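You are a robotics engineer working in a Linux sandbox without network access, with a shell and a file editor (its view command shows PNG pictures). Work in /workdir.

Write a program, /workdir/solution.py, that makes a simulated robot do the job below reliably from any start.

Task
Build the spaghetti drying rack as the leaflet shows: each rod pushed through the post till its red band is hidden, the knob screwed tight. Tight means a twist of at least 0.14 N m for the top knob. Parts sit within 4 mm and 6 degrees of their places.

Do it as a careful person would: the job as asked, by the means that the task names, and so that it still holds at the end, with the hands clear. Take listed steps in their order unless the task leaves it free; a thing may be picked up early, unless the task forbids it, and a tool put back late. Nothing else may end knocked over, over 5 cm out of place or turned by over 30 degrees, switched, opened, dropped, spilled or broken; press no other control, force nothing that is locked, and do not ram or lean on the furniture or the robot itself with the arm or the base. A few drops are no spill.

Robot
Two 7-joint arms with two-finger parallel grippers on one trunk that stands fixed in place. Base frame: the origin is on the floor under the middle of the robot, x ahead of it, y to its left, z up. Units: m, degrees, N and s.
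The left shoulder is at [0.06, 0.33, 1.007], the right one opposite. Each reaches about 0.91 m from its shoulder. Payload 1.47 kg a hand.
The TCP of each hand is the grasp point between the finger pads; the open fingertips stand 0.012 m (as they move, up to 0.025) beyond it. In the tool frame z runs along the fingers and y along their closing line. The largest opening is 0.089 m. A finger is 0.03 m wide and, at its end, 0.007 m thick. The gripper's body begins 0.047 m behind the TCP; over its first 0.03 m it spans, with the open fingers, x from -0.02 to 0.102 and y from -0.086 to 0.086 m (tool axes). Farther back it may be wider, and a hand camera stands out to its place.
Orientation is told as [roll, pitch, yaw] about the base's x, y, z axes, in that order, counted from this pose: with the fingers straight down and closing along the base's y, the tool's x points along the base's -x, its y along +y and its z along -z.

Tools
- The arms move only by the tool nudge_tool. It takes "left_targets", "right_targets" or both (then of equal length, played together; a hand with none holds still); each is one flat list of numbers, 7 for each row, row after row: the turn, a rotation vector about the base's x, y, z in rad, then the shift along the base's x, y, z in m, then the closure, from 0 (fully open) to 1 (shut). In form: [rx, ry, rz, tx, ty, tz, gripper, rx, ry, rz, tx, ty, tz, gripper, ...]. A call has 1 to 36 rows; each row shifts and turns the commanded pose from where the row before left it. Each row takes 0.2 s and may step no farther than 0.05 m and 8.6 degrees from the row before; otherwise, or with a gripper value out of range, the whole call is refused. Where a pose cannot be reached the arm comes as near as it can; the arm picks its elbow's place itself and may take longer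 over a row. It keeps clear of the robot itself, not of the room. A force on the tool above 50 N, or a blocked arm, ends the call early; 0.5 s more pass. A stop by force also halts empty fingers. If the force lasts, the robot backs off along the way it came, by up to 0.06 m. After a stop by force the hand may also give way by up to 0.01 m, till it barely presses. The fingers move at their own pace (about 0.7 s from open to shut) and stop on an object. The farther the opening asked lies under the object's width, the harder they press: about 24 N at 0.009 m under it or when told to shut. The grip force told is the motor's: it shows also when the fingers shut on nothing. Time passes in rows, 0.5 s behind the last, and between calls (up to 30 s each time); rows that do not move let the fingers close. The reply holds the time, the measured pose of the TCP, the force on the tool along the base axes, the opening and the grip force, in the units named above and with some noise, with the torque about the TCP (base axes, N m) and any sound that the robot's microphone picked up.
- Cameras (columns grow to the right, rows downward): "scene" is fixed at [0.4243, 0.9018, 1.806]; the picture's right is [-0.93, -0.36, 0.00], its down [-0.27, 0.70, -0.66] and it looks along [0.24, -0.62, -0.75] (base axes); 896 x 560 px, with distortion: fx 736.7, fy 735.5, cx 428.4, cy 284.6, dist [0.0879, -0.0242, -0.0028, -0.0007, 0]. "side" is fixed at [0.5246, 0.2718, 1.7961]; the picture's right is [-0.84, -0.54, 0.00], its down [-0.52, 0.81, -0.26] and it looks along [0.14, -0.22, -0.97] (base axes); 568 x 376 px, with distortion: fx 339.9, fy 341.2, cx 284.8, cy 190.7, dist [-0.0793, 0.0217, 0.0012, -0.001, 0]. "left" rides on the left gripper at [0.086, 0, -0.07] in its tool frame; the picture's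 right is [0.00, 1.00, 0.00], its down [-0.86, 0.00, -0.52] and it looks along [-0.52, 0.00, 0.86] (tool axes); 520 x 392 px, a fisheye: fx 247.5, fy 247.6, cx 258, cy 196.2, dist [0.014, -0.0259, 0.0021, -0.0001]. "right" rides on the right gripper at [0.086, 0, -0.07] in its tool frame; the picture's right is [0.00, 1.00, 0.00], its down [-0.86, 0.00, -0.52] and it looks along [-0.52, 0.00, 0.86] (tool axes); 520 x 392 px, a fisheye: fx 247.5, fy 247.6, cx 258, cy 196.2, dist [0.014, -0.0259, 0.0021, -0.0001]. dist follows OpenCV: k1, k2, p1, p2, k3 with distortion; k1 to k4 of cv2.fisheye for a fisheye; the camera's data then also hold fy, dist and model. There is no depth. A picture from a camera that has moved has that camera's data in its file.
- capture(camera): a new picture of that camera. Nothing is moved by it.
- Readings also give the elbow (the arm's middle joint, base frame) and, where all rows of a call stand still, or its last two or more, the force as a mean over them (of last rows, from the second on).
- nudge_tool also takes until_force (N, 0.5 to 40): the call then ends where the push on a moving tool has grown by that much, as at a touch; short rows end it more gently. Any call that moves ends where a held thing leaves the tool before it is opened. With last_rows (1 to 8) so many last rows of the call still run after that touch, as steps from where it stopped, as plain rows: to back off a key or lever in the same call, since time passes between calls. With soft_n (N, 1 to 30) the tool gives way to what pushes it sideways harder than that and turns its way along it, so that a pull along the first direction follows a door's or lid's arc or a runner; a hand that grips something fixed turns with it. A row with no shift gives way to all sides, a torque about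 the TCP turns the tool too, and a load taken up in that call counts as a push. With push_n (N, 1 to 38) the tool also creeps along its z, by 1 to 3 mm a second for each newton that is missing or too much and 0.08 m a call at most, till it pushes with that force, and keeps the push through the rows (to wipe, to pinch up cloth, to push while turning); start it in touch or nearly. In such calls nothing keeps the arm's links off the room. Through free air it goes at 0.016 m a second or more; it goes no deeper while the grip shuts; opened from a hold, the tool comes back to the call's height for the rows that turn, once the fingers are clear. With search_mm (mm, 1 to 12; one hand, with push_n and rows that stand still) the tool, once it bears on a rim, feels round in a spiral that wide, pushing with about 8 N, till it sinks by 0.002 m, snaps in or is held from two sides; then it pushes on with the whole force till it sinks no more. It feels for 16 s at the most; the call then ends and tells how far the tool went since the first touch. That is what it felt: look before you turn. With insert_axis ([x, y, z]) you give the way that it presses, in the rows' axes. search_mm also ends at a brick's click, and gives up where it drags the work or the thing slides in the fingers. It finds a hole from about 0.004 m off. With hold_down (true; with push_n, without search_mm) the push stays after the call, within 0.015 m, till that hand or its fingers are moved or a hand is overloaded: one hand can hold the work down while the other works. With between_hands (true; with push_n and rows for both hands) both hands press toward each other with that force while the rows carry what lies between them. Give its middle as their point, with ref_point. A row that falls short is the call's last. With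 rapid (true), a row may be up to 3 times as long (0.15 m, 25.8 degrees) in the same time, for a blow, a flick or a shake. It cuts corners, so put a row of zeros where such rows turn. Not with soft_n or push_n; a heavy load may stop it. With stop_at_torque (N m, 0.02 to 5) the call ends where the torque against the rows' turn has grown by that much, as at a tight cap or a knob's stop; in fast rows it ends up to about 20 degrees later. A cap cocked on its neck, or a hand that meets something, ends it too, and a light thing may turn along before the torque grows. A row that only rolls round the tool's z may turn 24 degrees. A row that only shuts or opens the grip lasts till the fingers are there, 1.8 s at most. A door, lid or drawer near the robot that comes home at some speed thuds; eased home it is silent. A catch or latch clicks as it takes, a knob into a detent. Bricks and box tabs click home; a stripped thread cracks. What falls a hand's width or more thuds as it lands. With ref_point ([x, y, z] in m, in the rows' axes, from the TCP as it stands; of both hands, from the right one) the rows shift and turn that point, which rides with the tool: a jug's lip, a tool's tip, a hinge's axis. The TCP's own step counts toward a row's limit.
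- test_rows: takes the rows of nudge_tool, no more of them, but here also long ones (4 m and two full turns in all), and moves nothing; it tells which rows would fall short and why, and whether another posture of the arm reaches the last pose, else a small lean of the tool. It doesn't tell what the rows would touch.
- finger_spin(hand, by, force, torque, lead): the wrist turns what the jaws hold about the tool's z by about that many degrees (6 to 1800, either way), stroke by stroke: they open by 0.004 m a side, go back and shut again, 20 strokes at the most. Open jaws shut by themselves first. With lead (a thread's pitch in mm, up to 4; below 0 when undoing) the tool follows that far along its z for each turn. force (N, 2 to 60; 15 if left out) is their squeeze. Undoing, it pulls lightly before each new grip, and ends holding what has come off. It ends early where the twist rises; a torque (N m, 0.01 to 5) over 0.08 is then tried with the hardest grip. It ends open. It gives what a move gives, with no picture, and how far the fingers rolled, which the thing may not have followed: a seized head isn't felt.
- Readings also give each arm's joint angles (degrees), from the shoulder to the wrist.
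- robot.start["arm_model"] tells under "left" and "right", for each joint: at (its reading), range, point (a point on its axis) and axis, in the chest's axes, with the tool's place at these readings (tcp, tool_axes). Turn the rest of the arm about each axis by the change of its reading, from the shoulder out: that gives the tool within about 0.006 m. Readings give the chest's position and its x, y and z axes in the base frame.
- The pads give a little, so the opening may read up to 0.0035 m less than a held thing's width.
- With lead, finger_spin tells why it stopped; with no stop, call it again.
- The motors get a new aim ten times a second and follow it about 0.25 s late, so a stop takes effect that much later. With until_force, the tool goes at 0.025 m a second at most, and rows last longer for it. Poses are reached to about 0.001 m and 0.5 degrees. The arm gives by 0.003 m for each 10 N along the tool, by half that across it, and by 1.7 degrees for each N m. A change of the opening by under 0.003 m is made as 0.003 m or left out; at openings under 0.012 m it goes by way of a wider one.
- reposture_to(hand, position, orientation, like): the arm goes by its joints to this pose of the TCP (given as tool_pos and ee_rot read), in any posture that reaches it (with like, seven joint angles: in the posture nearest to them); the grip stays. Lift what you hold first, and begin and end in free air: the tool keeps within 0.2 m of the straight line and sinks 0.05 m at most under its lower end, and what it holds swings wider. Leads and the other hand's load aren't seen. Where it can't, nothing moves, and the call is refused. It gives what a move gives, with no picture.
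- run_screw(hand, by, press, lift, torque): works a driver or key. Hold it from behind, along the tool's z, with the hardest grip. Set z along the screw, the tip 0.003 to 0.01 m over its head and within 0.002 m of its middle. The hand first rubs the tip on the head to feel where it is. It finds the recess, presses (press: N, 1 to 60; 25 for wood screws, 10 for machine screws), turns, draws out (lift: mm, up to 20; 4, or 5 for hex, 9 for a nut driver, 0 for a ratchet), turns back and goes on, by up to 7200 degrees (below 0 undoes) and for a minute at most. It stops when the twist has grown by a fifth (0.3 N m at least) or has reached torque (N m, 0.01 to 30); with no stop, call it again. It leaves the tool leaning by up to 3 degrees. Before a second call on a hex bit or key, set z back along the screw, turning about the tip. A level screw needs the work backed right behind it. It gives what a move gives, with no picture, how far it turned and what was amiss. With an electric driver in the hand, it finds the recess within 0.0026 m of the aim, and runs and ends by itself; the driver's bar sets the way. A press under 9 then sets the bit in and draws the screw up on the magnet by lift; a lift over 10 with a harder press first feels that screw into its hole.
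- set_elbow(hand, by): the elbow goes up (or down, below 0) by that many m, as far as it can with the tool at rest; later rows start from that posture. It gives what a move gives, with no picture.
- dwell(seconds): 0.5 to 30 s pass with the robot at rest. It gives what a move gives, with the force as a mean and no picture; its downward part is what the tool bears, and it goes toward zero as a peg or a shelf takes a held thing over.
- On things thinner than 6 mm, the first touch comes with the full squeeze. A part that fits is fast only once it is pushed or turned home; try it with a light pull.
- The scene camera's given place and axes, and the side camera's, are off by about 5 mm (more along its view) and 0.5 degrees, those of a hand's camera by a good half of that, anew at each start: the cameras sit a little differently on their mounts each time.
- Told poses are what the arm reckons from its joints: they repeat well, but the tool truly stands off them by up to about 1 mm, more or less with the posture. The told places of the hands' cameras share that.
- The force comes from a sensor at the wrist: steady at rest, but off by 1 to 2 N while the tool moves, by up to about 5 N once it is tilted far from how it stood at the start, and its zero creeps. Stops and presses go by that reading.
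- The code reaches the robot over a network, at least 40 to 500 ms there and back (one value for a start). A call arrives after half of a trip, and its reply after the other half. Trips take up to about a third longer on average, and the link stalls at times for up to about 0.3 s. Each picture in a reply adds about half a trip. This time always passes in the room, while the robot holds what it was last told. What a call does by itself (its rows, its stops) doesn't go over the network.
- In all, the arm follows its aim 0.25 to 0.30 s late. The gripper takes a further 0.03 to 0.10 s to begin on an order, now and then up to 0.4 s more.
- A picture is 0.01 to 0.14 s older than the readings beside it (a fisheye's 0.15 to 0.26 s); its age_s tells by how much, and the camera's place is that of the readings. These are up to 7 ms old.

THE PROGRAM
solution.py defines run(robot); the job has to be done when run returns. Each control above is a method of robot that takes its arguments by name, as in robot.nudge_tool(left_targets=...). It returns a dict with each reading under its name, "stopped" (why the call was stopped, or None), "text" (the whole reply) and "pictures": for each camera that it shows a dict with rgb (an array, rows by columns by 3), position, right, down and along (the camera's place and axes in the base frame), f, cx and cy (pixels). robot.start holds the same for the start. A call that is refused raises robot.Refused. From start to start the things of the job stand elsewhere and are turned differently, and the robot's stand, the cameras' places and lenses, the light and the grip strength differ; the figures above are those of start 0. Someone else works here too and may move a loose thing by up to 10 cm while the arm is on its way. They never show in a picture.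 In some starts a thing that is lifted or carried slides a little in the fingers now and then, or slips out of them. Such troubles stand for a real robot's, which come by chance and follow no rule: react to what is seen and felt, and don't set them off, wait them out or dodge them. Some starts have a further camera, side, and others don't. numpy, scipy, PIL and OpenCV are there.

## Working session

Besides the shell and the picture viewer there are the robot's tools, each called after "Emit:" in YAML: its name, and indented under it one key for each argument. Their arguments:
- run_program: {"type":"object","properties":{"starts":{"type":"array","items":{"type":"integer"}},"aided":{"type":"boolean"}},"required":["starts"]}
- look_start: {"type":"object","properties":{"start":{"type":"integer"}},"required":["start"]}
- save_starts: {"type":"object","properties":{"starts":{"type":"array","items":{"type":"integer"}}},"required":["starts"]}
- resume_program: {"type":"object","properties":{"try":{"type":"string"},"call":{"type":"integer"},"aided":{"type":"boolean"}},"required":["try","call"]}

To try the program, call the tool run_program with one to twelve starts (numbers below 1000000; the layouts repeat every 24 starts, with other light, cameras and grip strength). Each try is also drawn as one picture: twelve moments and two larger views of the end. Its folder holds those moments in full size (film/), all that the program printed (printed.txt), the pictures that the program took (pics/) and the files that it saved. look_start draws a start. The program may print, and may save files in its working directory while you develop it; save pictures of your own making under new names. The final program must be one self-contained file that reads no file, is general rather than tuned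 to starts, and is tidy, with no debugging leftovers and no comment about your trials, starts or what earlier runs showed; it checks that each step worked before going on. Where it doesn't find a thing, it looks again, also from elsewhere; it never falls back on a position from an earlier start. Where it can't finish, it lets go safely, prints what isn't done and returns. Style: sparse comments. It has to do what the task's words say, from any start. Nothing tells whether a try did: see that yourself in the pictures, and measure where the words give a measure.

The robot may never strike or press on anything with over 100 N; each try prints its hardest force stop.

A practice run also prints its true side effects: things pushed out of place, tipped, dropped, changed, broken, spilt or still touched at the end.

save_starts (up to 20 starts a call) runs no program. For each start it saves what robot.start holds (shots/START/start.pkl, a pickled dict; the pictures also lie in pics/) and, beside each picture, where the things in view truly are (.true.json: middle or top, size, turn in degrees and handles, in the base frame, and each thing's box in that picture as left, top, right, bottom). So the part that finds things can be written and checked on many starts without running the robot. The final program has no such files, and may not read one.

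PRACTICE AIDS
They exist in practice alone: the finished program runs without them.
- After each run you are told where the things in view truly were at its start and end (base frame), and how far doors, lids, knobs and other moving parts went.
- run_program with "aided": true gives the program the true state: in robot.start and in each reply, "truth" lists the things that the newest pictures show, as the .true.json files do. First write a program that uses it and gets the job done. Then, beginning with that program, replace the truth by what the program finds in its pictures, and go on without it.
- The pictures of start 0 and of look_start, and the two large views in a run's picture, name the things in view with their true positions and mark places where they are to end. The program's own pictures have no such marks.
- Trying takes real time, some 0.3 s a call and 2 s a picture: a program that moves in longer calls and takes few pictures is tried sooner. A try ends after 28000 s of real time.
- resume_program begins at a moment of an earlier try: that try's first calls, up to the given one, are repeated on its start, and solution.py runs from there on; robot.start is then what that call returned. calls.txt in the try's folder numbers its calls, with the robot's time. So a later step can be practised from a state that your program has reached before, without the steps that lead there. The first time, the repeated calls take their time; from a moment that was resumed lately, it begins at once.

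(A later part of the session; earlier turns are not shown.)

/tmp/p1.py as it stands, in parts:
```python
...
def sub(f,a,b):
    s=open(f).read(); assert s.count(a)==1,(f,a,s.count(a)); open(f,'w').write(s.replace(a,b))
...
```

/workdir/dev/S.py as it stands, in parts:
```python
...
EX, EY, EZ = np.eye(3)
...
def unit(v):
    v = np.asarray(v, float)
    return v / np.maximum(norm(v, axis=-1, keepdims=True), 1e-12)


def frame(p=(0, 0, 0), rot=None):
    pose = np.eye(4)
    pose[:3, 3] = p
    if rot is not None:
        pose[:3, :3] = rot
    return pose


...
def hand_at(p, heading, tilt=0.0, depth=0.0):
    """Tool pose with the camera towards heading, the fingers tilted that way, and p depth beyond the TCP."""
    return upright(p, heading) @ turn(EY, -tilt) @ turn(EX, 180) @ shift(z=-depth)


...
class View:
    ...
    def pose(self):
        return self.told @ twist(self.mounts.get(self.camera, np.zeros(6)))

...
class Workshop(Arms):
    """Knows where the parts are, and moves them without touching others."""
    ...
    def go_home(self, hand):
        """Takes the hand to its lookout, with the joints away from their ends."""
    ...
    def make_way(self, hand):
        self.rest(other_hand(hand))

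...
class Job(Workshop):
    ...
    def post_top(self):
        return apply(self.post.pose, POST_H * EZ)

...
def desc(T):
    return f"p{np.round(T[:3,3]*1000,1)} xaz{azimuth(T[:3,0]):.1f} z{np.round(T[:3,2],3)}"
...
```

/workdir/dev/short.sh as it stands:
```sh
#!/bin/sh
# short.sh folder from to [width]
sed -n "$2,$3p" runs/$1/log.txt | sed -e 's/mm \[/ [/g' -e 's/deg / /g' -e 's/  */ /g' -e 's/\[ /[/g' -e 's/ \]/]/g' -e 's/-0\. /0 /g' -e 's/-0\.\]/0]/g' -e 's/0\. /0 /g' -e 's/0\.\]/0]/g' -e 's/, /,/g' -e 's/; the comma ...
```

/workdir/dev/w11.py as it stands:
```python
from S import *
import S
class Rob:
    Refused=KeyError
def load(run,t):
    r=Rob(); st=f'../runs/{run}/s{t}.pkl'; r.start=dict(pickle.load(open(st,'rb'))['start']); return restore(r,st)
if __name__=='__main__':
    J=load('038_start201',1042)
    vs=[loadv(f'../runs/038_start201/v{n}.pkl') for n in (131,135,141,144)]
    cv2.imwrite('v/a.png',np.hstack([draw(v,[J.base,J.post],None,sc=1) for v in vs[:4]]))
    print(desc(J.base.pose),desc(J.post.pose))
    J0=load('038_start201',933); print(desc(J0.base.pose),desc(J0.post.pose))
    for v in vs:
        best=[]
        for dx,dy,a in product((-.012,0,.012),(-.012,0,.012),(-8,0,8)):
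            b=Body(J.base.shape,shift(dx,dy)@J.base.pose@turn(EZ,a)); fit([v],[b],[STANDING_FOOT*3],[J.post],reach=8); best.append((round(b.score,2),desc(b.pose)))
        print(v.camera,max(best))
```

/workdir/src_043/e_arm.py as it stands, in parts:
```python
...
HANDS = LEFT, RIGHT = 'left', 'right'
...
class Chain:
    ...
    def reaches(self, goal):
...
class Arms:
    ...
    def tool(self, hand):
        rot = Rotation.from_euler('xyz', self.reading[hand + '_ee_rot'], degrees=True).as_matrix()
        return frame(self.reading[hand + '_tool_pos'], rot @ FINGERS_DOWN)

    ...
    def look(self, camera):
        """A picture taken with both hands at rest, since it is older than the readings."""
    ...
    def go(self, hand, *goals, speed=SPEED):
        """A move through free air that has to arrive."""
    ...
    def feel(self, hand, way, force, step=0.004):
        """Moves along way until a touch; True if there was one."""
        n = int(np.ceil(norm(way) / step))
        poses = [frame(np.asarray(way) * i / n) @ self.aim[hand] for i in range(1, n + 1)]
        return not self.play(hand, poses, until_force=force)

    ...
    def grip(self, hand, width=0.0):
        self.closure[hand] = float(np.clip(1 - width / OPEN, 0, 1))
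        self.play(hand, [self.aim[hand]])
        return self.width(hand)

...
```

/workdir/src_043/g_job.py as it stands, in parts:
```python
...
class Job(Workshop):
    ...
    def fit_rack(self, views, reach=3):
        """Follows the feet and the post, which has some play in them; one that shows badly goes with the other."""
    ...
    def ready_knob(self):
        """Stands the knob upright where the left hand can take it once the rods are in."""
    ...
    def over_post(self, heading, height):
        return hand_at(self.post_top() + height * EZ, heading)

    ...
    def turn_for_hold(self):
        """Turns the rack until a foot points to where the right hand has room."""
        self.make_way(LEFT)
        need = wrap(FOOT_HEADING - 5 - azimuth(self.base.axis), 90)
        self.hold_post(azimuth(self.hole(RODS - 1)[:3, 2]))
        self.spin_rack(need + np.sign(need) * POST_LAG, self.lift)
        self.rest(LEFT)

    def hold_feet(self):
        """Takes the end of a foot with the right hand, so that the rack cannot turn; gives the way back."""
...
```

```bash
cd /workdir && sh dev/short.sh 044_start224 16 31 150; echo ...; sh dev/short.sh 044_start224 262 284 190; echo ...;  sh dev/short.sh 044_start224 321 340 170; echo ...; sh dev/short.sh 044_start224 417 490 150; sed -n 660,765p src/g_job.py
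```

```text
STEP standing the knob up before the lower foot 176.8 call 44
 knob_at 0.60 mid [0.605 0.166 0.757] axis [0.03 0.07 -1.]
 v19 refit knob 0.90 [-1.4 3.2 -2.6] [0 0 0] err [-3,-2,2]
 v20 refit knob 0.86 [-0.3 -0.2 0] [0 0 0] err [-4,-2,2]
 feel left 30 went 30.2 False F[0.3 0.2 0.6]
 v21 hold knob 0.74 moved [-1.1 1.8 0.6] [0 0.8 -0.1] err [-5,-2,1] w0.0336
 v22 hold knob 0.65 moved [0.7 0.1 -0.1] [-0.1 -0.7 0] err [-2,0,-5] w0.0336
 feel left 14 went 12.4 True F[-0.7 -2.6 -0.8]
 knob_at 0.73 mid [0.639 0.53 0.757] axis [0.75 -0.66 -0.03]
 v25 refit knob 0.89 [-1.7 0.4 -0.4] [-2.8 1.7 0] err [-4,1,1]
 v26 refit knob 0.84 [0.2 0.3 -0.2] [0.5 0 0] err [-4,1,1]
 feel left 30 went 30.2 False F[0.3 0.4 0.5]
 v27 hold knob 0.55 moved [-5.8 2.5 8.7] [0.7 -12.5 0.3] err [-10,6,-4] w0.0336
 v28 hold knob 0.77 moved [3.9 0.2 -9.5] [-0.2 10.7 -1.3] err [-2,0,-4] w0.0336
 feel left 14 went 9.7 True F[-0.9 -2.4 -0.6]
 knob_at 0.63 mid [0.675 0.457 0.76] axis [-0.02 0.04 1.]
...
 lead -1.5 seen -1.8
 feel right 120 went 120.7 False F[-0.3 -1.5 -1.7]
 v150 hold rod 0.75 moved [-0.1 0.1 0] [-0.2 -0.1 0.1] err [0,-1,0] w0.0116
 v150 rack 0.76 [0.1 0.1 0] [0 0 0.2] err [1,-2,0]; 0.85 [1. 0.5 -0.1] [-0.5 0.1 0.9] err [1,-2,-2]; tilt 0.5
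 feel right 19 went 17.2 False F[-0.8 -1.1 -1.5]
 feel right 1 went 1.3 False F[-0.3 -1. -1.6]
 feel right 1 went 1.5 False F[0 -1. -1.5]
 feel right 1 went 1.7 False F[0.1 -1.4 -1.2]
 [call 513 nudge_tool t1203.3] ['right hand out of reach,approached as far as the arm can: row 3 (row 3: the arm is stretched; short by 0.008 m and 0.0 degrees)'] [12,65,-29,22,-96,-88,98]
Trouble with rod 8: the right hand did not arrive (out of reach).
 feel right 60 went 60.8 False F[-0.5 -1.5 -1.3]
 repose right True [-43,-9,32,76,-161,-71,161] [31,-40,-17,117,-16,59,7]
 v153 rack 0.89 [0 1.1 -0.2] [0 0 0] err [0,-1,-1]; 0.78 [0.2 0.2 -0.3] [0.1 -0.7 0.3] err [0,-2,-1]; tilt 0.2
 band 0
 v153 survey [('fee',0.89,[0,-1,-1]),('pos',0.78,[0,-2,-1]),('kno',0.79,[0,-1,-1])] rods 1
STEP centring the rods up to rod 8 1242.8 call 525
 v156 rack 0.90 [-0.7 0.4 0] [0 0 0] err [-1,-1,-1]; 0.93 [-0.4 1. 0.3] [-0.2 -0.3 0] err [-2,-1,-1]; tilt 0.5
 v154 rods -0.1 -0.2 -0.3 -0.6 -0.3 1.0 0.0 -0.8
 v156 rack 0.90 [0.3 -1.1 0] [0 0 -0.2] err [0,-1,-1]; 0.38 [0.4 -1.1 0] [0 0 0] err [-1,-2,-1]; tilt 0.5
 v155 rods 0.8 0.4 0.1 -0.1 -0.0 1.1 0.0 -1.3
 v156 rack 0.90 [-1.2 -0.4 0] [0 0 -0.1] err [-1,-2,-1]; 0.59 [0.2 -0.7 -0.2] [0.7 -0.1 0] err [-1,-2,-1]; tilt 0.7
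 v156 rods 0.4 0.6 0.1 -0.2 -0.1 1.0 -0.2 -1.1
 offs [0.4 0.4 0.1 -0.2 -0.1 1. 0 -1.1] true [0.2,0.0,-1.0,-0.9,-0.5,1.4,0.6,0.1]
...
STEP the knob 1404.4 call 589
 knob_at 0.76 mid [0.674 0.458 0.758] axis [-0.06 -0.01 1.]
 v176 refit knob 0.81 [-1.4 -2.1 -1.1] [0 0 0] err [-3,-2,-1]
 v177 refit knob 0.83 [0 0.2 0.5] [0 0 0] err [-4,-2,0]
 feel left 30 went 30.2 False F[0.3 -0.3 0.2]
 v178 hold knob 0.74 moved [-0.4 1.4 0.6] [-0.2 -2.1 0] err [-4,0,-2] w0.0336
Trouble with the knob: no free way for the left hand.
 feel left 82 went 41.0 True F[0.1 -0.6 0.2]
 feel left 60 went 60.2 False F[0 -0.6 0.1]
 v181 rack 0.93 [1.7 0.6 -0.2] [0 0 0.1] err [0,0,-1]; 0.70 [1.2 0 0.1] [0 0.1 0.1] err [0,-2,-1]; tilt 0.5
 knob_at 0.76 mid [0.675 0.458 0.758] axis [-0.08 0.01 1.]
 v184 survey [('fee',0.93,[0,0,-1]),('pos',0.7,[0,-2,-1]),('kno',0.77,[-2,0,0])] rods 0
STEP the knob 1506.6 call 623
 knob_at 0.72 mid [0.675 0.458 0.759] axis [-0.08 0 1.]
 v187 refit knob 0.79 [-1.3 -1.7 -1.7] [0 0 0] err [-4,-2,0]
 v188 refit knob 0.78 [-0.2 0.1 0.2] [0 0 0] err [-4,-2,0]
 feel left 30 went 30.7 False F[0.3 -0.2 0.4]
 v189 hold knob 0.63 moved [-0.7 1.1 1.3] [-0.2 -2.4 0] err [-5,-1,-2] w0.0336
Trouble with the knob: no free way for the left hand.
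 feel left 83 went 41.4 True F[0 -0.4 0.1]
...
STEP the knob 2461.1 call 932
 knob_at 0.71 mid [0.683 0.456 0.757] axis [0 0.02 1.]
 v292 refit knob 0.80 [-0.6 -1.2 0] [0 0 0] err [-4,-2,-1]
 v293 refit knob 0.78 [0.1 0 0.9] [0 0 0] err [-4,-2,0]
 feel left 30 went 30.7 False F[-0.1 -0.7 -0.1]
 v294 hold knob 0.63 moved [-0.9 1.1 1.1] [-0.1 -3. 0] err [-5,-2,-2] w0.0336
 [call 948 nudge_tool t2508.7] ['left hand out of reach,approached as far as the arm can: row 1 (row 1: the arm is stretched; short by 0.004 m and 1.0
 v296 hold knob 0.53 moved [0.8 0.1 -1.1] [0.5 0.3 0] err [-3,-2,-1] w0.0336
 v296 rack 0.87 [-0.8 -0.8 0] [0 0 -0.1] err [0,-1,-1]; 0.70 [-0.1 0.2 0.4] [-0.2 -0.5 -0.1] err [-1,-1,-1]; tilt 0.8
 stud left [-1.7 0.3 -18.4]
 stud right [-2. 0.8 -17.8]
 v298 hold knob 0.50 moved [0.1 0 -0.1] [0.4 0.4 0] err [-3,-2,0] w0.0336
 v298 rack 0.86 [0.1 0 0] [0 0 0] err [0,-1,-1]; 0.73 [0.1 0.2 0] [0 -0.1 0] err [-1,-1,-1]; tilt 0.8
 stud left [0.6 -0.4 -6.3]
 stud right [0 0 -6.7]
 v300 hold knob 0.52 moved [0.7 0 -0.2] [0 -1.9 0] err [-3,-2,-1] w0.0336
 v300 rack 0.86 [-0.1 0 0] [0 0 0] err [0,-1,-1]; 0.71 [0.1 0.1 0] [0 0 0] err [-1,-1,-1]; tilt 0.8
 stud left [0.2 -0.4 -6.8]
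 stud right [0.8 -0.2 -6.]
 v302 hold knob 0.59 moved [0.7 -0.2 -0.7] [-0.2 -0.6 0] err [-2,-2,0] w0.0336
 v302 rack 0.87 [-0.6 0 0] [0 0 -0.1] err [-1,-1,-1]; 0.70 [0 0 0.1] [0 0 -0.1] err [-1,-1,-1]; tilt 0.8
 stud left [-0.3 0.2 -7.1]
 stud right [0.4 0.5 -6.2]
 v304 hold knob 0.54 moved [-0.7 0.3 0.3] [0.2 1.4 0] err [-3,-2,0] w0.0336
 v304 rack 0.87 [0.5 0.1 0] [0 0 0] err [0,0,-1]; 0.71 [0 0 -0.1] [0 0 0] err [-1,-1,-1]; tilt 0.8
 stud left [-0.7 -0.2 -7.]
 stud right [-0.7 0.6 -6.5]
 feel left 15 went 13.9 False F[0 -0.8 2.6]
 v306 hold knob 0.56 moved [-0.4 -0.2 0] [0.4 -1.6 0] err [-3,-2,-1] w0.0336
 v306 rack 0.87 [0.4 0 0] [0 0 0.1] err [0,0,-1]; 0.71 [0 0.4 0.1] [0.1 -0.2 0.1] err [-1,0,-1]; tilt 1.0
 stud left [0 -0.6 5.8]
 stud right [0 -0.1 6.7]
STEP tightening the knob 2561.1 call 982
 v308 rack 0.81 [1.4 0.5 0.3] [0 0 -0.2] err [1,0,-1]; 0.91 [0.2 0.5 -0.1] [0.2 0.2 -0.2] err [-1,0,0]; tilt 0.9
 feel right 28 went 28.8 False F[0.3 -2. 0.1]
 feel right 60 went 60.6 False F[0.6 -2. -0.1]
 v309 rack 0.91 [-3.2 -0.4 0] [0 0 0.1] err [-2,-1,-1]; 0.91 [0.1 -0.4 -0.2] [-0.1 -0.1 0.1] err [-1,-1,0]; tilt 0.9
 [call 993 nudge_tool t2591.3] ['left hand out of reach,approached as far as the arm can: row 1 (row 1: the arm is stretched; short by 0.004 m and 0.0
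 [call 994 finger_spin t2650.8] ['fingers rolled: 331.0','strokes: 9']
 [call 996 finger_spin t2712.9] ['fingers rolled: 360.0','strokes: 6']
 [call 998 finger_spin t2779.1] ['fingers rolled: 720.0','strokes: 7']
 [call 1000 finger_spin t2830.4] the arm has no room for the strokes ['fingers rolled: 198.0','strokes: 7','stopped: the arm has no room for the strok
 [call 1002 nudge_tool t2833.7] ['left hand out of reach,approached as far as the arm can: row 1 (row 1: joint 7 at its end (1 is at the shoulder); sh
 [call 1003 finger_spin t2890.8] the twist at the wrist rose to the torque asked for ['fingers rolled: 547.0','strokes: 6','stopped: the twist at the 
 [call 1007 nudge_tool t2897.3] ['left hand out of reach,approached as far as the arm can: row 2 (row 2: the arm is stretched; short by 0.006 m and 0.
 v311 rack 0.85 [-0.6 -0.3 -0.1] [0 0 -0.2] err [-1,-2,-1]; 0.55 [-0.4 -0.4 -0.4] [-0.2 -0.2 -0.2] err [-1,-1,-1]; tilt 1.1
 stud right [0 -0.1 12.2]
STEP centring the rods up to rod 9 2903.2 call 1010
 repose right True [-55,-10,41,76,-157,-72,158] [31,-40,-17,117,-16,58,6]
 v314 rack 0.84 [1.2 -0.1 0] [0 0 0.1] err [0,-2,-1]; 0.60 [-0.2 0 0] [0.2 -0.1 0.1] err [-1,-2,-1]; tilt 1.2
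 v312 rods 0.8 0.4 -0.2 -0.6 -0.8 -0.3 -1.0 -3.7 -3.4
 v314 rack 0.80 [0.8 0.3 0] [0 0 0.1] err [0,-1,-1]; 0.34 [0.8 0.3 0] [0 0 0.1] err [-1,-1,-1]; tilt 0.8
 v313 rods 1.7 1.2 1.0 0.3 -0.1 -0.6 -1.6 -3.8 -3.5
 v314 rack 0.66 [-1.6 0.3 0] [0 0 -0.3] err [-1,-1,-1]; 0.22 [-1.6 0.3 0] [0 0 -0.3] err [-3,0,-1]; tilt 0.6
 v314 rods 0.3 0.3 -0.3 -0.6 -0.5 -0.0 -2.6 -4.3 -0.3
 offs [0.8 0.4 -0.2 -0.6 -0.5 -0.3 -1.6 -3.8 -3.4] true [1.2,1.4,-0.0,0.0,0.1,-0.1,-0.9,-3.3,-3.2]
 centre 8
 v315 rack 0.94 [2.2 0 0] [0 0 0.2] err [1,-1,-1]; 0.83 [0.5 -0.3 0.3] [0 0.2 0.2] err [0,-3,0]; tilt 0.3
 v315 rods 0.9 0.8 0.1 -0.3 -0.4 -0.3 -1.3 -4.2 -3.5
 feel right 40 went 40.2 False F[-0.5 -1.5 0]
 feel right 4 went 4.0 False F[0.2 -1.8 0.3]
 centre 9
 v316 rack 0.96 [-0.5 -0.5 0] [0 0 0.2] err [1,-2,-1]; 0.62 [-0.2 0.2 1.] [-0.4 -0.1 0.2] err [1,0,1]; tilt 0.2
 v316 rods - -0.1 -0.5 -0.8 -0.2 -0.1 -1.2 -0.2 -
 feel right 40 went 40.0 False F[0.1 -1.8 0]
 feel right 3 went 3.7 False F[0.1 -1.4 -0.1]
 v319 rack 0.92 [-0.7 0.3 0] [0 0 -0.1] err [0,-1,-1]; 0.51 [-0.8 0.6 0] [-0.1 -0.5 -0.1] err [-1,-2,1]; tilt 0.5
 v317 rods 0.8 0.7 0.3 0.7 0.5 0.6 0.1 1.0 1.6
 v319 rack 0.83 [0.8 -0.1 0] [0 0 0] err [1,-1,-1]; 0.56 [0.3 0 0] [0 0.3 0] err [0,-2,1]; tilt 0.2
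 v318 rods 1.1 0.1 0.4 1.0 -0.4 -0.9 -2.1 1.0 1.0
 v319 rack 0.89 [-1.8 0.2 0] [0 0 -0.2] err [-1,-1,-1]; 0.22 [-1.8 0.2 0] [0 0 -0.2] err [-3,0,1]; tilt 0.5
 v319 rods 0.5 -1.4 -1.7 -1.5 0.0 -1.9 -0.1 0.2 -2.2
 offs [0.8 0.1 0.3 0.7 0 -0.9 -0.1 1. 1.] true [0.9,1.3,0.0,0.1,0.0,-0.3,-1.4,-0.1,-0.3]
STEP None 3025.9 call 1053

    def way_to_stud(self, knob):
        """The way from the held knob's mouth to the stud's tip, seen from above and from the side."""
        views = [self.look(hand) for hand in HANDS]
        self.check_hold(knob, views)
        self.fit_rack(views)
        above, beside = (stud_offset(view, self.post, knob, self.bodies) for view in views)
        first, second = (unit(np.cross(EZ, self.post_top() - view.pose[:3, 3])) for view in views)
        return np.linalg.solve([first, second, EZ], [above @ first, beside @ second, beside[2]])

    def set_knob(self):
        if self.foot_hold() is None:
            self.turn_for_hold()
        knob = self.ready_knob()
        self.make_way(LEFT)
        self.take(LEFT, knob, [self.knob_grasp(knob)], 0.056)
        self.travel(LEFT, facing(self.post.pose @ shift(z=POST_H + STUD_H + 0.018), knob.pose, 0))
        self.travel(RIGHT, self.side_view())
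        self.way_to_stud(knob)
        self.go(LEFT, facing(self.post.pose @ shift(z=POST_H + STUD_H + 0.005), knob.pose, 0), speed=0.05)
        for offset in 0.9 * SEARCH:
            for _ in range(4):
                miss = self.way_to_stud(knob) + offset
                if norm(miss[:2]) < 0.0003:
                    break
                self.home_in(LEFT, frame(miss) @ self.tool(LEFT), knob.at, within=0.0002, free=-EZ)
            self.feel(LEFT, (0, 0, miss[2] - 0.009), 4, step=0.002)
            if self.way_to_stud(knob)[2] > 0.003:
                self.let_go(knob)
                self.knob = self.add(knob)
                return
            self.go(LEFT, shift(z=0.004) @ self.tool(LEFT), speed=0.04)
        raise Failed('the knob does not go on its stud')

    def foot_end(self, arm):
        heading = azimuth(self.base.axis) + arm
        return hand_at(self.base.at - 0.118 * bearing(heading) + 0.021 * EZ, heading, 66, 0.018)

    def foot_hold(self):
        """The arm of the feet whose end the right hand can take, as its angle from the lower foot."""
        for arm in sorted((0, 90, 180, 270), key=lambda arm: abs(wrap(azimuth(self.base.axis) + arm - FOOT_HEADING))):
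            back = frame(-0.06 * bearing(azimuth(self.base.axis) + arm))
            poses = [self.foot_end(arm), back @ self.foot_end(arm)]
            if all(self.fits(RIGHT, pose, 0.07) for pose in poses) and self.reaches(RIGHT, *poses):
                return arm
        return None

    def turn_for_hold(self):
        """Turns the rack until a foot points to where the right hand has room."""
        self.make_way(LEFT)
        need = wrap(FOOT_HEADING - 5 - azimuth(self.base.axis), 90)
        self.hold_post(azimuth(self.hole(RODS - 1)[:3, 2]))
        self.spin_rack(need + np.sign(need) * POST_LAG, self.lift)
        self.rest(LEFT)

    def hold_feet(self):
        """Takes the end of a foot with the right hand, so that the rack cannot turn; gives the way back."""
        self.grip(RIGHT, 0.07)
        arm = self.foot_hold()
        if arm is None:
            raise Failed('the feet are out of reach')
        back = -0.06 * bearing(azimuth(self.base.axis) + arm)
        self.travel(RIGHT, frame(back + 0.03 * EZ) @ self.foot_end(arm))
        self.fit_rack([self.look(hand) for hand in HANDS])
        self.go(RIGHT, frame(back + 0.03 * EZ) @ self.foot_end(arm), speed=0.08)
        self.feel(RIGHT, -0.028 * EZ, 8, step=0.005)
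        if self.feel(RIGHT, -back, 8, step=0.005) or not Cross.grips[0] < self.grip(RIGHT) < Cross.grips[1]:
            raise Failed('the fingers missed the foot')
        return frame(back + 0.004 * EZ)

    def tighten_knob(self):
        height = self.knob.at[2] - self.post_top()[2] + KNOB_GRIP
        if norm(self.aim[LEFT][:3, 3] - self.over_post(0, height)[:3, 3]) > 0.01:
            self.grip(LEFT, 0.06)
            self.travel(LEFT, self.over_post(0, height + 0.028))
        back = self.hold_feet()
        self.fit_rack([self.look(LEFT)])
        for _ in range(8):
            self.go(LEFT, self.over_post(azimuth(self.aim[LEFT][:3, 0]), max(height, KNOB_GRIP)), speed=0.04)
            self.call('finger_spin', hand=LEFT, by=720, lead=1.0, torque=1.5 * TIGHT)
            self.aim[LEFT], self.closure[LEFT] = self.tool(LEFT), 1 - self.width(LEFT) / OPEN
            height, twisted = self.aim[LEFT][2, 3] - self.post_top()[2], 'rose to the torque' in self.text
            if twisted:
                break
        self.grip(LEFT, 0.056)
        self.grip(RIGHT, 0.07)
        self.go(RIGHT, back @ self.aim[RIGHT], speed=0.08)
        self.move(LEFT, self.over_post(azimuth(self.aim[LEFT][:3, 0]), height + 0.035), speed=0.08)
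        self.travel(RIGHT, self.side_view())
        views = [self.look(hand) for hand in HANDS]
        self.fit_rack(views)
        self.see_knob(views)
        if not (twisted and self.knob and stud_offset(views[1], self.post, self.knob, self.bodies)[2] > STUD_H - 0.002):
            raise Failed('the knob is not screwed down')
        self.tight, self.checks_due = True, 2

    def see_knob(self, views):
        """Looks for the knob on the stud."""
        if self.knob:
            self.built.remove(self.knob)
        knob = Body(Knob(), self.post.pose @ shift(z=POST_H + 0.003))
        fit(views, [knob], [give((2, 2, 5), (2, 2, 0.1))], self.bodies, reach=5)
        self.knob = self.add(knob) if knob.score > 0.5 else None

    def survey(self, thorough):
        """Finds out afresh how far the rack is built and where the other parts lie."""
```

```bash
cd /workdir && grep -h "site" runs/044_start224/log.txt runs/044_start235/log.txt; sh dev/short.sh 044_start224 1 15 150; sh dev/short.sh 044_start224 32 45 150; sh dev/short.sh 044_start235 280 300 150; cd dev; cat > w20.py <<'E'
from w11 import *
import glob
fs=sorted(glob.glob('../runs/044_start224/s*.pkl'),key=lambda f:int(f.split('/s')[-1][:-4]))
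for f in fs[3:16]+fs[-4:-2]:
    t=int(f.split('/s')[-1][:-4]); J=load('044_start224',t)
    if J.base: print(t,desc(J.base.pose),round(norm((J.base.at-J.chains[LEFT].shoulder)[:2]),3))
print(J.table_edge,J.chains[LEFT].shoulder)
top=J.post_top()
for h in (0.03,0.04,0.057,0.07):
  print(h,[[int(J.reaches(LEFT,hand_at(top+h*EZ+d*unit((J.chains[LEFT].shoulder-top)*(1,1,0)),hd))) for d in (-.01,-0.005,0,.005,.01,.015,.02)] for hd in (0,-40,40,-80,80)])
E
python3 w20.py; sed -n 1,75p ../src/e_arm.py
```

```text
  site [0.602  0.042  0.7383] room 0.111
  site [0.632  0.132  0.7388] room 0.144
STEP finding the parts 0.0 call 0
 repose right True [-29,-16,-16,119,-4,75,136] [39,-49,-33,151,-41,34,23]
 repose left True [27,-4,2,117,0,66,-150] [38,-51,-37,151,-42,35,18]
 repose left False [-162,7,160,75,-173,-70,166] [-162,7,160,75,-173,-70,166]
 knob_at 0.68 mid [0.606 0.165 0.759] axis [0.03 -0.03 -1.]
 knob_at 0.29 mid [0.773 -0.18 0.75] axis [0.03 0.99 0.15]
 knob_at 0.25 mid [0.721 -0.386 0.76] axis [0.48 0.88 -0.03]
 site [0.602 0.042 0.7383] room 0.111
STEP standing the knob up before the lower foot 86.2 call 23
 repose left True [-162,7,159,74,-172,-71,166] [-40,-40,19,115,35,67,-34]
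 knob_at 0.54 mid [0.605 0.165 0.761] axis [-0.01 0.02 -1.]
Trouble with standing the knob up before the lower foot: the knob is not where it was.
 knob_at 0.71 mid [0.607 0.165 0.757] axis [0.06 -0.01 -1.]
 knob_at 0.31 mid [0.743 -0.265 0.754] axis [0.03 1. -0.02]
 v16 survey [('rod',0.8,[1,-1,0]),('rod',0.8,[1,0,-1]),('rod',0.77,[0,-1,0]),('rod',0.74,[1,0,-1]),('low',0.78,[1,1,-2]),('upp',0.83,[1,2,-2]),('pos',
STEP the lower foot 306.9 call 93
 draw_near lower foot [0.767 0.076 0.752]
 v31 refit lower foot 0.94 [-3.3 3.7 -0.2] [-0.1 0.5 -0.1] err [-2,-2,-2]
 feel left 50 went 49.6 False F[-0.6 -1.2 -0.2]
 feel left 110 went 41.8 True F[-0.6 -1.1 -0.1]
Trouble with the lower foot: the lower foot lay out of reach.
 v34 survey [('upp',0.88,[0,-2,0]),('pos',0.8,[-1,-1,0]),('kno',0.79,[1,-2,1]),('low',0.85,[1,-2,0])] rods 9
STEP the lower foot 334.8 call 107
 v35 refit lower foot 0.97 [3.4 2. -0.6] [0 0.1 -0.2] err [-2,2,-1]
 v36 refit lower foot 0.85 [0.6 0.2 0.2] [0 0.3 0] err [-2,2,0]
 feel left 30 went 30.3 False F[0.3 -0.4 -0.1]
 v37 hold lower foot 0.86 moved [0.3 2. 0.2] [0.1 0 -0.3] err [-2,3,0] w0.046
 v38 hold lower foot 0.96 moved [-0.7 -0.7 -0.1] [0.2 0 0] err [-2,-5,0] w0.046
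 feel left 14 went 6.5 True F[0.2 -0.6 -1.6]
 feel left 15 went 10.8 True F[0.1 -0.4 0.2]
 v150 hold knob 0.67 moved [-0.1 0.6 0.2] [0.1 -1.6 0] err [1,-1,-2] w0.0336
 v150 rack 0.93 [0 0.1 0.1] [0 0 -0.2] err [0,0,-1]; 0.79 [-0.2 0.3 0.2] [0 0.2 -0.2] err [-1,-1,-4]; tilt 0.1
 stud left [0.6 -0.3 6.2]
 stud right [0.3 0 5.4]
STEP tightening the knob 1005.1 call 498
Trouble with tightening the knob: no free way for the right hand.
 v153 rack 0.87 [-1.1 0.1 -0.3] [0 0 0.2] err [1,0,-1]; 0.67 [-2.4 -1.8 0.7] [-0.2 0.2 0.2] err [1,0,-2]; tilt 0.2
 v154 survey [('fee',0.87,[1,0,-1]),('pos',0.67,[1,0,-2]),('kno',0.79,[0,1,-1])] rods 0
STEP tightening the knob 1040.2 call 509
 v156 rack 0.88 [0.8 0 -0.1] [0 0 -0.2] err [0,0,-1]; 0.85 [0 -0.1 0.4] [-0.2 0 -0.2] err [1,0,-2]; tilt 0.4
 feel right 28 went 28.0 False F[1.2 1. 0.5]
 feel right 60 went 60.1 False F[1.3 1.2 0.8]
 v157 rack 0.89 [0.4 0.4 0] [0 0 0.2] err [0,0,-1]; 0.87 [-0.1 0.5 0.1] [0.1 0 0.2] err [1,0,-1]; tilt 0.3
 [call 522 finger_spin t1111.0] ['fingers rolled: 720.0','strokes: 5']
 [call 524 finger_spin t1163.5] ['fingers rolled: 720.0','strokes: 5']
 [call 526 finger_spin t1223.6] the twist at the wrist rose to the torque asked for ['fingers rolled: 668.0','strokes: 6','stopped: the twist at the w
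 [call 530 nudge_tool t1229.7] ['left hand out of reach,approached as far as the arm can: row 3 (row 3: the arm is stretched; short by 0.005 m and 0.0
 v159 rack 0.90 [-0.2 -0.2 0.1] [0 0 -0.5] err [1,0,-1]; 0.61 [2. -0.2 0.7] [-0.1 -0.2 -0.5] err [1,0,-1]; tilt 0.3
 stud right [0 -0.3 13.8]
STEP centring the rods up to rod 9 1237.2 call 533
377 p[602.   41.8 739.2] xaz-134.7 z[-0. -0.  1.] 0.614
417 p[601.7  47.6 739.6] xaz-134.8 z[-0.001 -0.     1.   ] 0.611
517 p[605.6  45.7 739.4] xaz-134.6 z[-0.001  0.002  1.   ] 0.615
634 p[614.2  51.  739.4] xaz165.8 z[0.001 0.002 1.   ] 0.62
713 p[618.   50.6 739.4] xaz141.0 z[0.002 0.002 1.   ] 0.624
798 p[620.4  51.9 739.5] xaz123.6 z[0.002 0.    1.   ] 0.625
885 p[622.6  52.3 739.6] xaz103.2 z[ 0.001 -0.001  1.   ] 0.627
964 p[624.5  56.5 739.6] xaz86.0 z[ 0.001 -0.001  1.   ] 0.627
1049 p[627.4  61.5 739.6] xaz63.7 z[-0.001 -0.001  1.   ] 0.628
1130 p[633.1  63.3 739.6] xaz43.0 z[-0.001 -0.     1.   ] 0.632
1243 p[633.9  66.4 739.3] xaz26.5 z[-0.001  0.001  1.   ] 0.631
1267 p[633.1  64.8 739.3] xaz26.2 z[-0.001  0.001  1.   ] 0.631
2461 p[638.4  71.3 738.9] xaz2.4 z[-0.     0.002  1.   ] 0.634
2561 p[638.   70.6 738.8] xaz2.4 z[-0.001  0.001  1.   ] 0.633
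0.5330000000000001 [0.0601 0.33   1.007 ]
0.03 [[1, 1, 1, 1, 1, 1, 1], [1, 1, 1, 1, 1, 1, 1], [1, 1, 1, 1, 1, 1, 1], [1, 1, 1, 1, 1, 1, 1], [1, 1, 1, 1, 1, 1, 1]]
0.04 [[0, 0, 1, 1, 1, 1, 1], [0, 1, 1, 1, 1, 1, 1], [0, 0, 1, 1, 1, 1, 1], [0, 1, 1, 1, 1, 1, 1], [0, 0, 1, 1, 1, 1, 1]]
0.057 [[0, 0, 0, 0, 1, 1, 1], [0, 0, 0, 0, 1, 1, 1], [0, 0, 0, 0, 1, 1, 1], [0, 0, 0, 0, 1, 1, 1], [0, 0, 0, 0, 1, 1, 1]]
0.07 [[0, 0, 0, 0, 0, 1, 1], [0, 0, 0, 0, 0, 1, 1], [0, 0, 0, 0, 0, 1, 1], [0, 0, 0, 0, 0, 1, 1], [0, 0, 0, 0, 0, 1, 1]]

# ---------------------------------------------------------------- arms

HANDS = LEFT, RIGHT = 'left', 'right'
FINGERS_DOWN = np.diag([-1.0, 1.0, -1.0])
OPEN, SPEED = 0.089, 0.24
EASY_POSTURES = np.array([(45, -45, -37, 140, -40, 45, 20), (-135, 45, 143, 140, -40, 45, 20)])


class Chain:
    """One arm's kinematics, for telling what it can reach."""

    def __init__(self, start, hand):
        model = start['arm_model'][hand]
        chest = frame(start['chest position'], Rotation.from_matrix(np.array(start['chest axes']).T).as_matrix())
        self.at, self.limits = np.radians(model['at']), np.radians(model['range'])
        self.points, self.axes = apply(chest, model['point']), unit(np.array(model['axis']) @ chest[:3, :3].T)
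        self.tool = chest @ frame(model['tcp'], Rotation.from_matrix(np.array(model['tool_axes']).T).as_matrix())
        self.shoulder, self.roll_sense = self.points[0], self.axes[6] @ self.tool[:3, 2]

    def forward(self, joints):
        turns = Rotation.from_rotvec(self.axes * (joints - self.at)[:, None]).as_matrix()
        pose, points, axes = np.eye(4), [], []
        for point, axis, rot in zip(self.points, self.axes, turns):
            points.append(apply(pose, point)), axes.append(pose[:3, :3] @ axis)
            pose = pose @ frame(point - rot @ point, rot)
        return pose @ self.tool, np.array(points), np.array(axes)

    def descend(self, goal, joints, rounds=60):
        joints = np.array(joints, float)
        for _ in range(rounds):
            tool, points, axes = self.forward(joints)
            error = step_between(tool, goal) * (1, 1, 1, 0.3, 0.3, 0.3)
            slopes = np.vstack([np.cross(axes, tool[:3, 3] - points).T, 0.3 * axes.T])
            inverse = slopes.T @ inv(slopes @ slopes.T + 1e-4 * np.eye(6))
            relax = -joints * (0, 0, 0.4, 0, 0.02, 0, 0)
            change = inverse @ error + relax - inverse @ (slopes @ relax)
            joints = np.clip(joints + change * min(1, 0.3 / max(abs(change).max(), 1e-9)),
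                             self.limits[:, 0] + 0.05, self.limits[:, 1] - 0.05)
            if abs(change).max() < 2e-3:
                break
        return joints if norm(error) < 0.002 else None

    def reaches(self, goal):
        wrist = apply(goal, (0, 0, -0.247)) - self.shoulder
        sign = self.axes[0, 2]
        facing = sign * np.radians(azimuth(wrist))
        level = hand_at((0, 0, 0), azimuth(wrist), angle(goal[:3, 2], -EZ))
        roll = sign * np.arctan2(level[:3, 1] @ goal[:3, 0], level[:3, 0] @ goal[:3, 0])
        for side, bend in ((0, 0.9), (0, -0.9), (1.2, 0.9), (-1.2, 0.9)):
            joints = self.descend(goal, (facing, 0.4, 0, 1.6, side, bend, np.clip(roll - side, -2.9, 2.9)))
            if joints is not None and abs(joints[4]) < 2.4:
                return True
        return False


class Arms:
    """Moves the hands and takes pictures."""

    def __init__(self, robot):
        self.robot, self.reading = robot, dict(robot.start)
        self.mounts = {camera: np.zeros(6) for camera in (*HANDS, 'scene')}
        self.chains = {h: Chain(robot.start, h) for h in HANDS}
        self.aim = {h: self.tool(h) for h in HANDS}
        self.closure = {h: 0.0 for h in HANDS}
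        self.stopped, self.text = None, ''

    def tool(self, hand):
        rot = Rotation.from_euler('xyz', self.reading[hand + '_ee_rot'], degrees=True).as_matrix()
        return frame(self.reading[hand + '_tool_pos'], rot @ FINGERS_DOWN)

    def tools(self):
        return {h: self.tool(h) for h in HANDS}

    def width(self, hand):
```

```bash
cd /workdir && python3 - <<'E'
exec(open('/tmp/p1.py').read())
sub('src/g_job.py','''            self.turn_for_hold()
        knob = self.ready_knob()
''','''            self.turn_for_hold()
        self.draw_rack()
        knob = self.ready_knob()
''')
sub('src/g_job.py','''    def tighten_knob(self):
''','''    def draw_rack(self):
        """Draws the rack nearer by a foot if the left hand would fall short above the stud."""
        inward = unit((self.chains[LEFT].shoulder - self.base.at) * (1, 1, 0))
        ways = np.arange(0, 0.05, 0.004)
        short = next((way for way in ways if self.reaches(LEFT, frame(way * inward) @ self.over_post(0, 0.08))), 0.05)
        if short:
            self.make_way(RIGHT)
            back, start = self.hold_feet(), self.tool(RIGHT)
            self.feel(RIGHT, (short + 0.008) * inward, 12, step=0.003)
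            for body in self.built:
                body.pose = frame((self.tool(RIGHT) - start)[:3, 3] * (1, 1, 0)) @ body.pose
            self.grip(RIGHT, 0.07)
            self.go(RIGHT, back @ self.aim[RIGHT], speed=0.08)
            self.go_home(RIGHT)
            self.fit_rack([self.look(hand) for hand in HANDS], reach=8)

    def tighten_knob(self):
''')
E
cat > dev/x36.py <<'E'
_dr=Job.draw_rack; _re=Workshop.reaches; _st=dict(on=False,extra=0); _init=Job.__init__
def dr(self):
    a=self.base.pose.copy(); _dr(self)
    print('  draw_rack',desc(a),'->',desc(self.base.pose))
Job.draw_rack=dr
E
sh dev/mk.sh dev/x36.py; python3 -c "import solution"; rm -rf __pycache__; awk 'length>120' src/*.py; sed -n 75,160p src/e_arm.py
```

```text
    def width(self, hand):
        return self.reading[hand + '_width']

    def force(self, hand):
        return np.array(self.reading[hand + '_contact_force'])

    def joints(self, hand):
        return np.array(self.reading[hand + '_joint angles'])

    def strained(self, hand):
        joints = self.joints(hand)
        return (abs(joints[::2]) > (155, 155, 110, 120)).any() or joints[5] < 10

    def call(self, control, **arguments):
        reply = getattr(self.robot, control)(**arguments)
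        self.reading.update(reply)
        self.stopped, self.text = reply.get('stopped'), reply.get('text', '')
        return reply

    def look(self, camera):
        """A picture taken with both hands at rest, since it is older than the readings."""
        for _ in range(4):
            before = self.tools()
            time.sleep(0.3)
            picture = self.call('capture', camera=camera)['pictures'][camera]
            drift = abs(np.array([step_between(before[h], self.tool(h)) for h in HANDS]))
            if drift[:, :3].max() < 0.0008 and drift[:, 3:].max() < 0.004:
                break
        return View(camera, picture, self.tools(), {h: self.width(h) for h in HANDS}, self.mounts)

    def rows(self, hand, poses):
        steps = [step_between(a, b) for a, b in zip([self.aim[hand]] + poses, poses)]
        return {hand + '_targets': [float(x) for step in steps for x in (*step[3:], *step[:3], self.closure[hand])]}

    def path(self, hand, goals, speed):
        """Straight lines through the goals, easing in and out, as poses for rows."""
        poses, last = [], self.aim[hand]
        for goal in goals:
            step = step_between(last, goal)
            n = int(np.ceil(1.5 * max(norm(step[:3]) / (0.2 * speed), np.degrees(norm(step[3:])) / 8.4, 1e-3)))
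            t = np.arange(1, n + 1) / n
            poses += [stepped(last, step * s) for s in t * t * (3 - 2 * t)]
            last = goal
        return poses

    def can_follow(self, hand, goals):
        poses = self.path(hand, goals, SPEED)
        return 'fall short' not in self.robot.test_rows(**self.rows(hand, poses if len(poses) <= 36 else goals))['text']

    def play(self, hand, poses, **options):
        """Sends poses as rows; False if the call ended early."""
        for i in range(0, len(poses), 36):
            self.call('nudge_tool', **self.rows(hand, poses[i:i + 36]), **options)
            early = self.stopped or 'out of reach' in self.text
            self.aim[hand] = self.tool(hand) if early or 'push_n' in options else poses[i:i + 36][-1]
            if early:
                return False
        return True

    def move(self, hand, *goals, speed=SPEED):
        """False if the hand was stopped on the way."""
        return self.play(hand, self.path(hand, goals, speed) + [goals[-1]] * 2)

    def go(self, hand, *goals, speed=SPEED):
        """A move through free air that has to arrive."""
        if not self.move(hand, *goals, speed=speed):
            raise Failed(f'the {hand} hand did not arrive ({self.stopped or "out of reach"})')
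        miss = step_between(self.tool(hand), goals[-1])
        if (norm(miss[:3]) > 0.002 or norm(miss[3:]) > 0.012) and norm(self.force(hand)) < 6:
            self.aim[hand] = self.tool(hand)
            self.move(hand, goals[-1], speed=speed)

    def home_in(self, hand, goal, point=(0, 0, 0), within=0.0004, free=None):
        """Works round the arm's dead band until a point of the tool frame is at its place."""
        for _ in range(8):
            miss = apply(goal, point) - apply(self.tool(hand), point)
            if free is not None:
                miss -= free * (miss @ free)
            if norm(miss) < within:
                break
            aim = frame(0.6 * miss) @ self.aim[hand]
            away = frame(0.003 * (-goal[:3, 2] if free is None else -free)) @ aim
            self.play(hand, [away, aim, aim, aim])

    def feel(self, hand, way, force, step=0.004):
        """Moves along way until a touch; True if there was one."""
```

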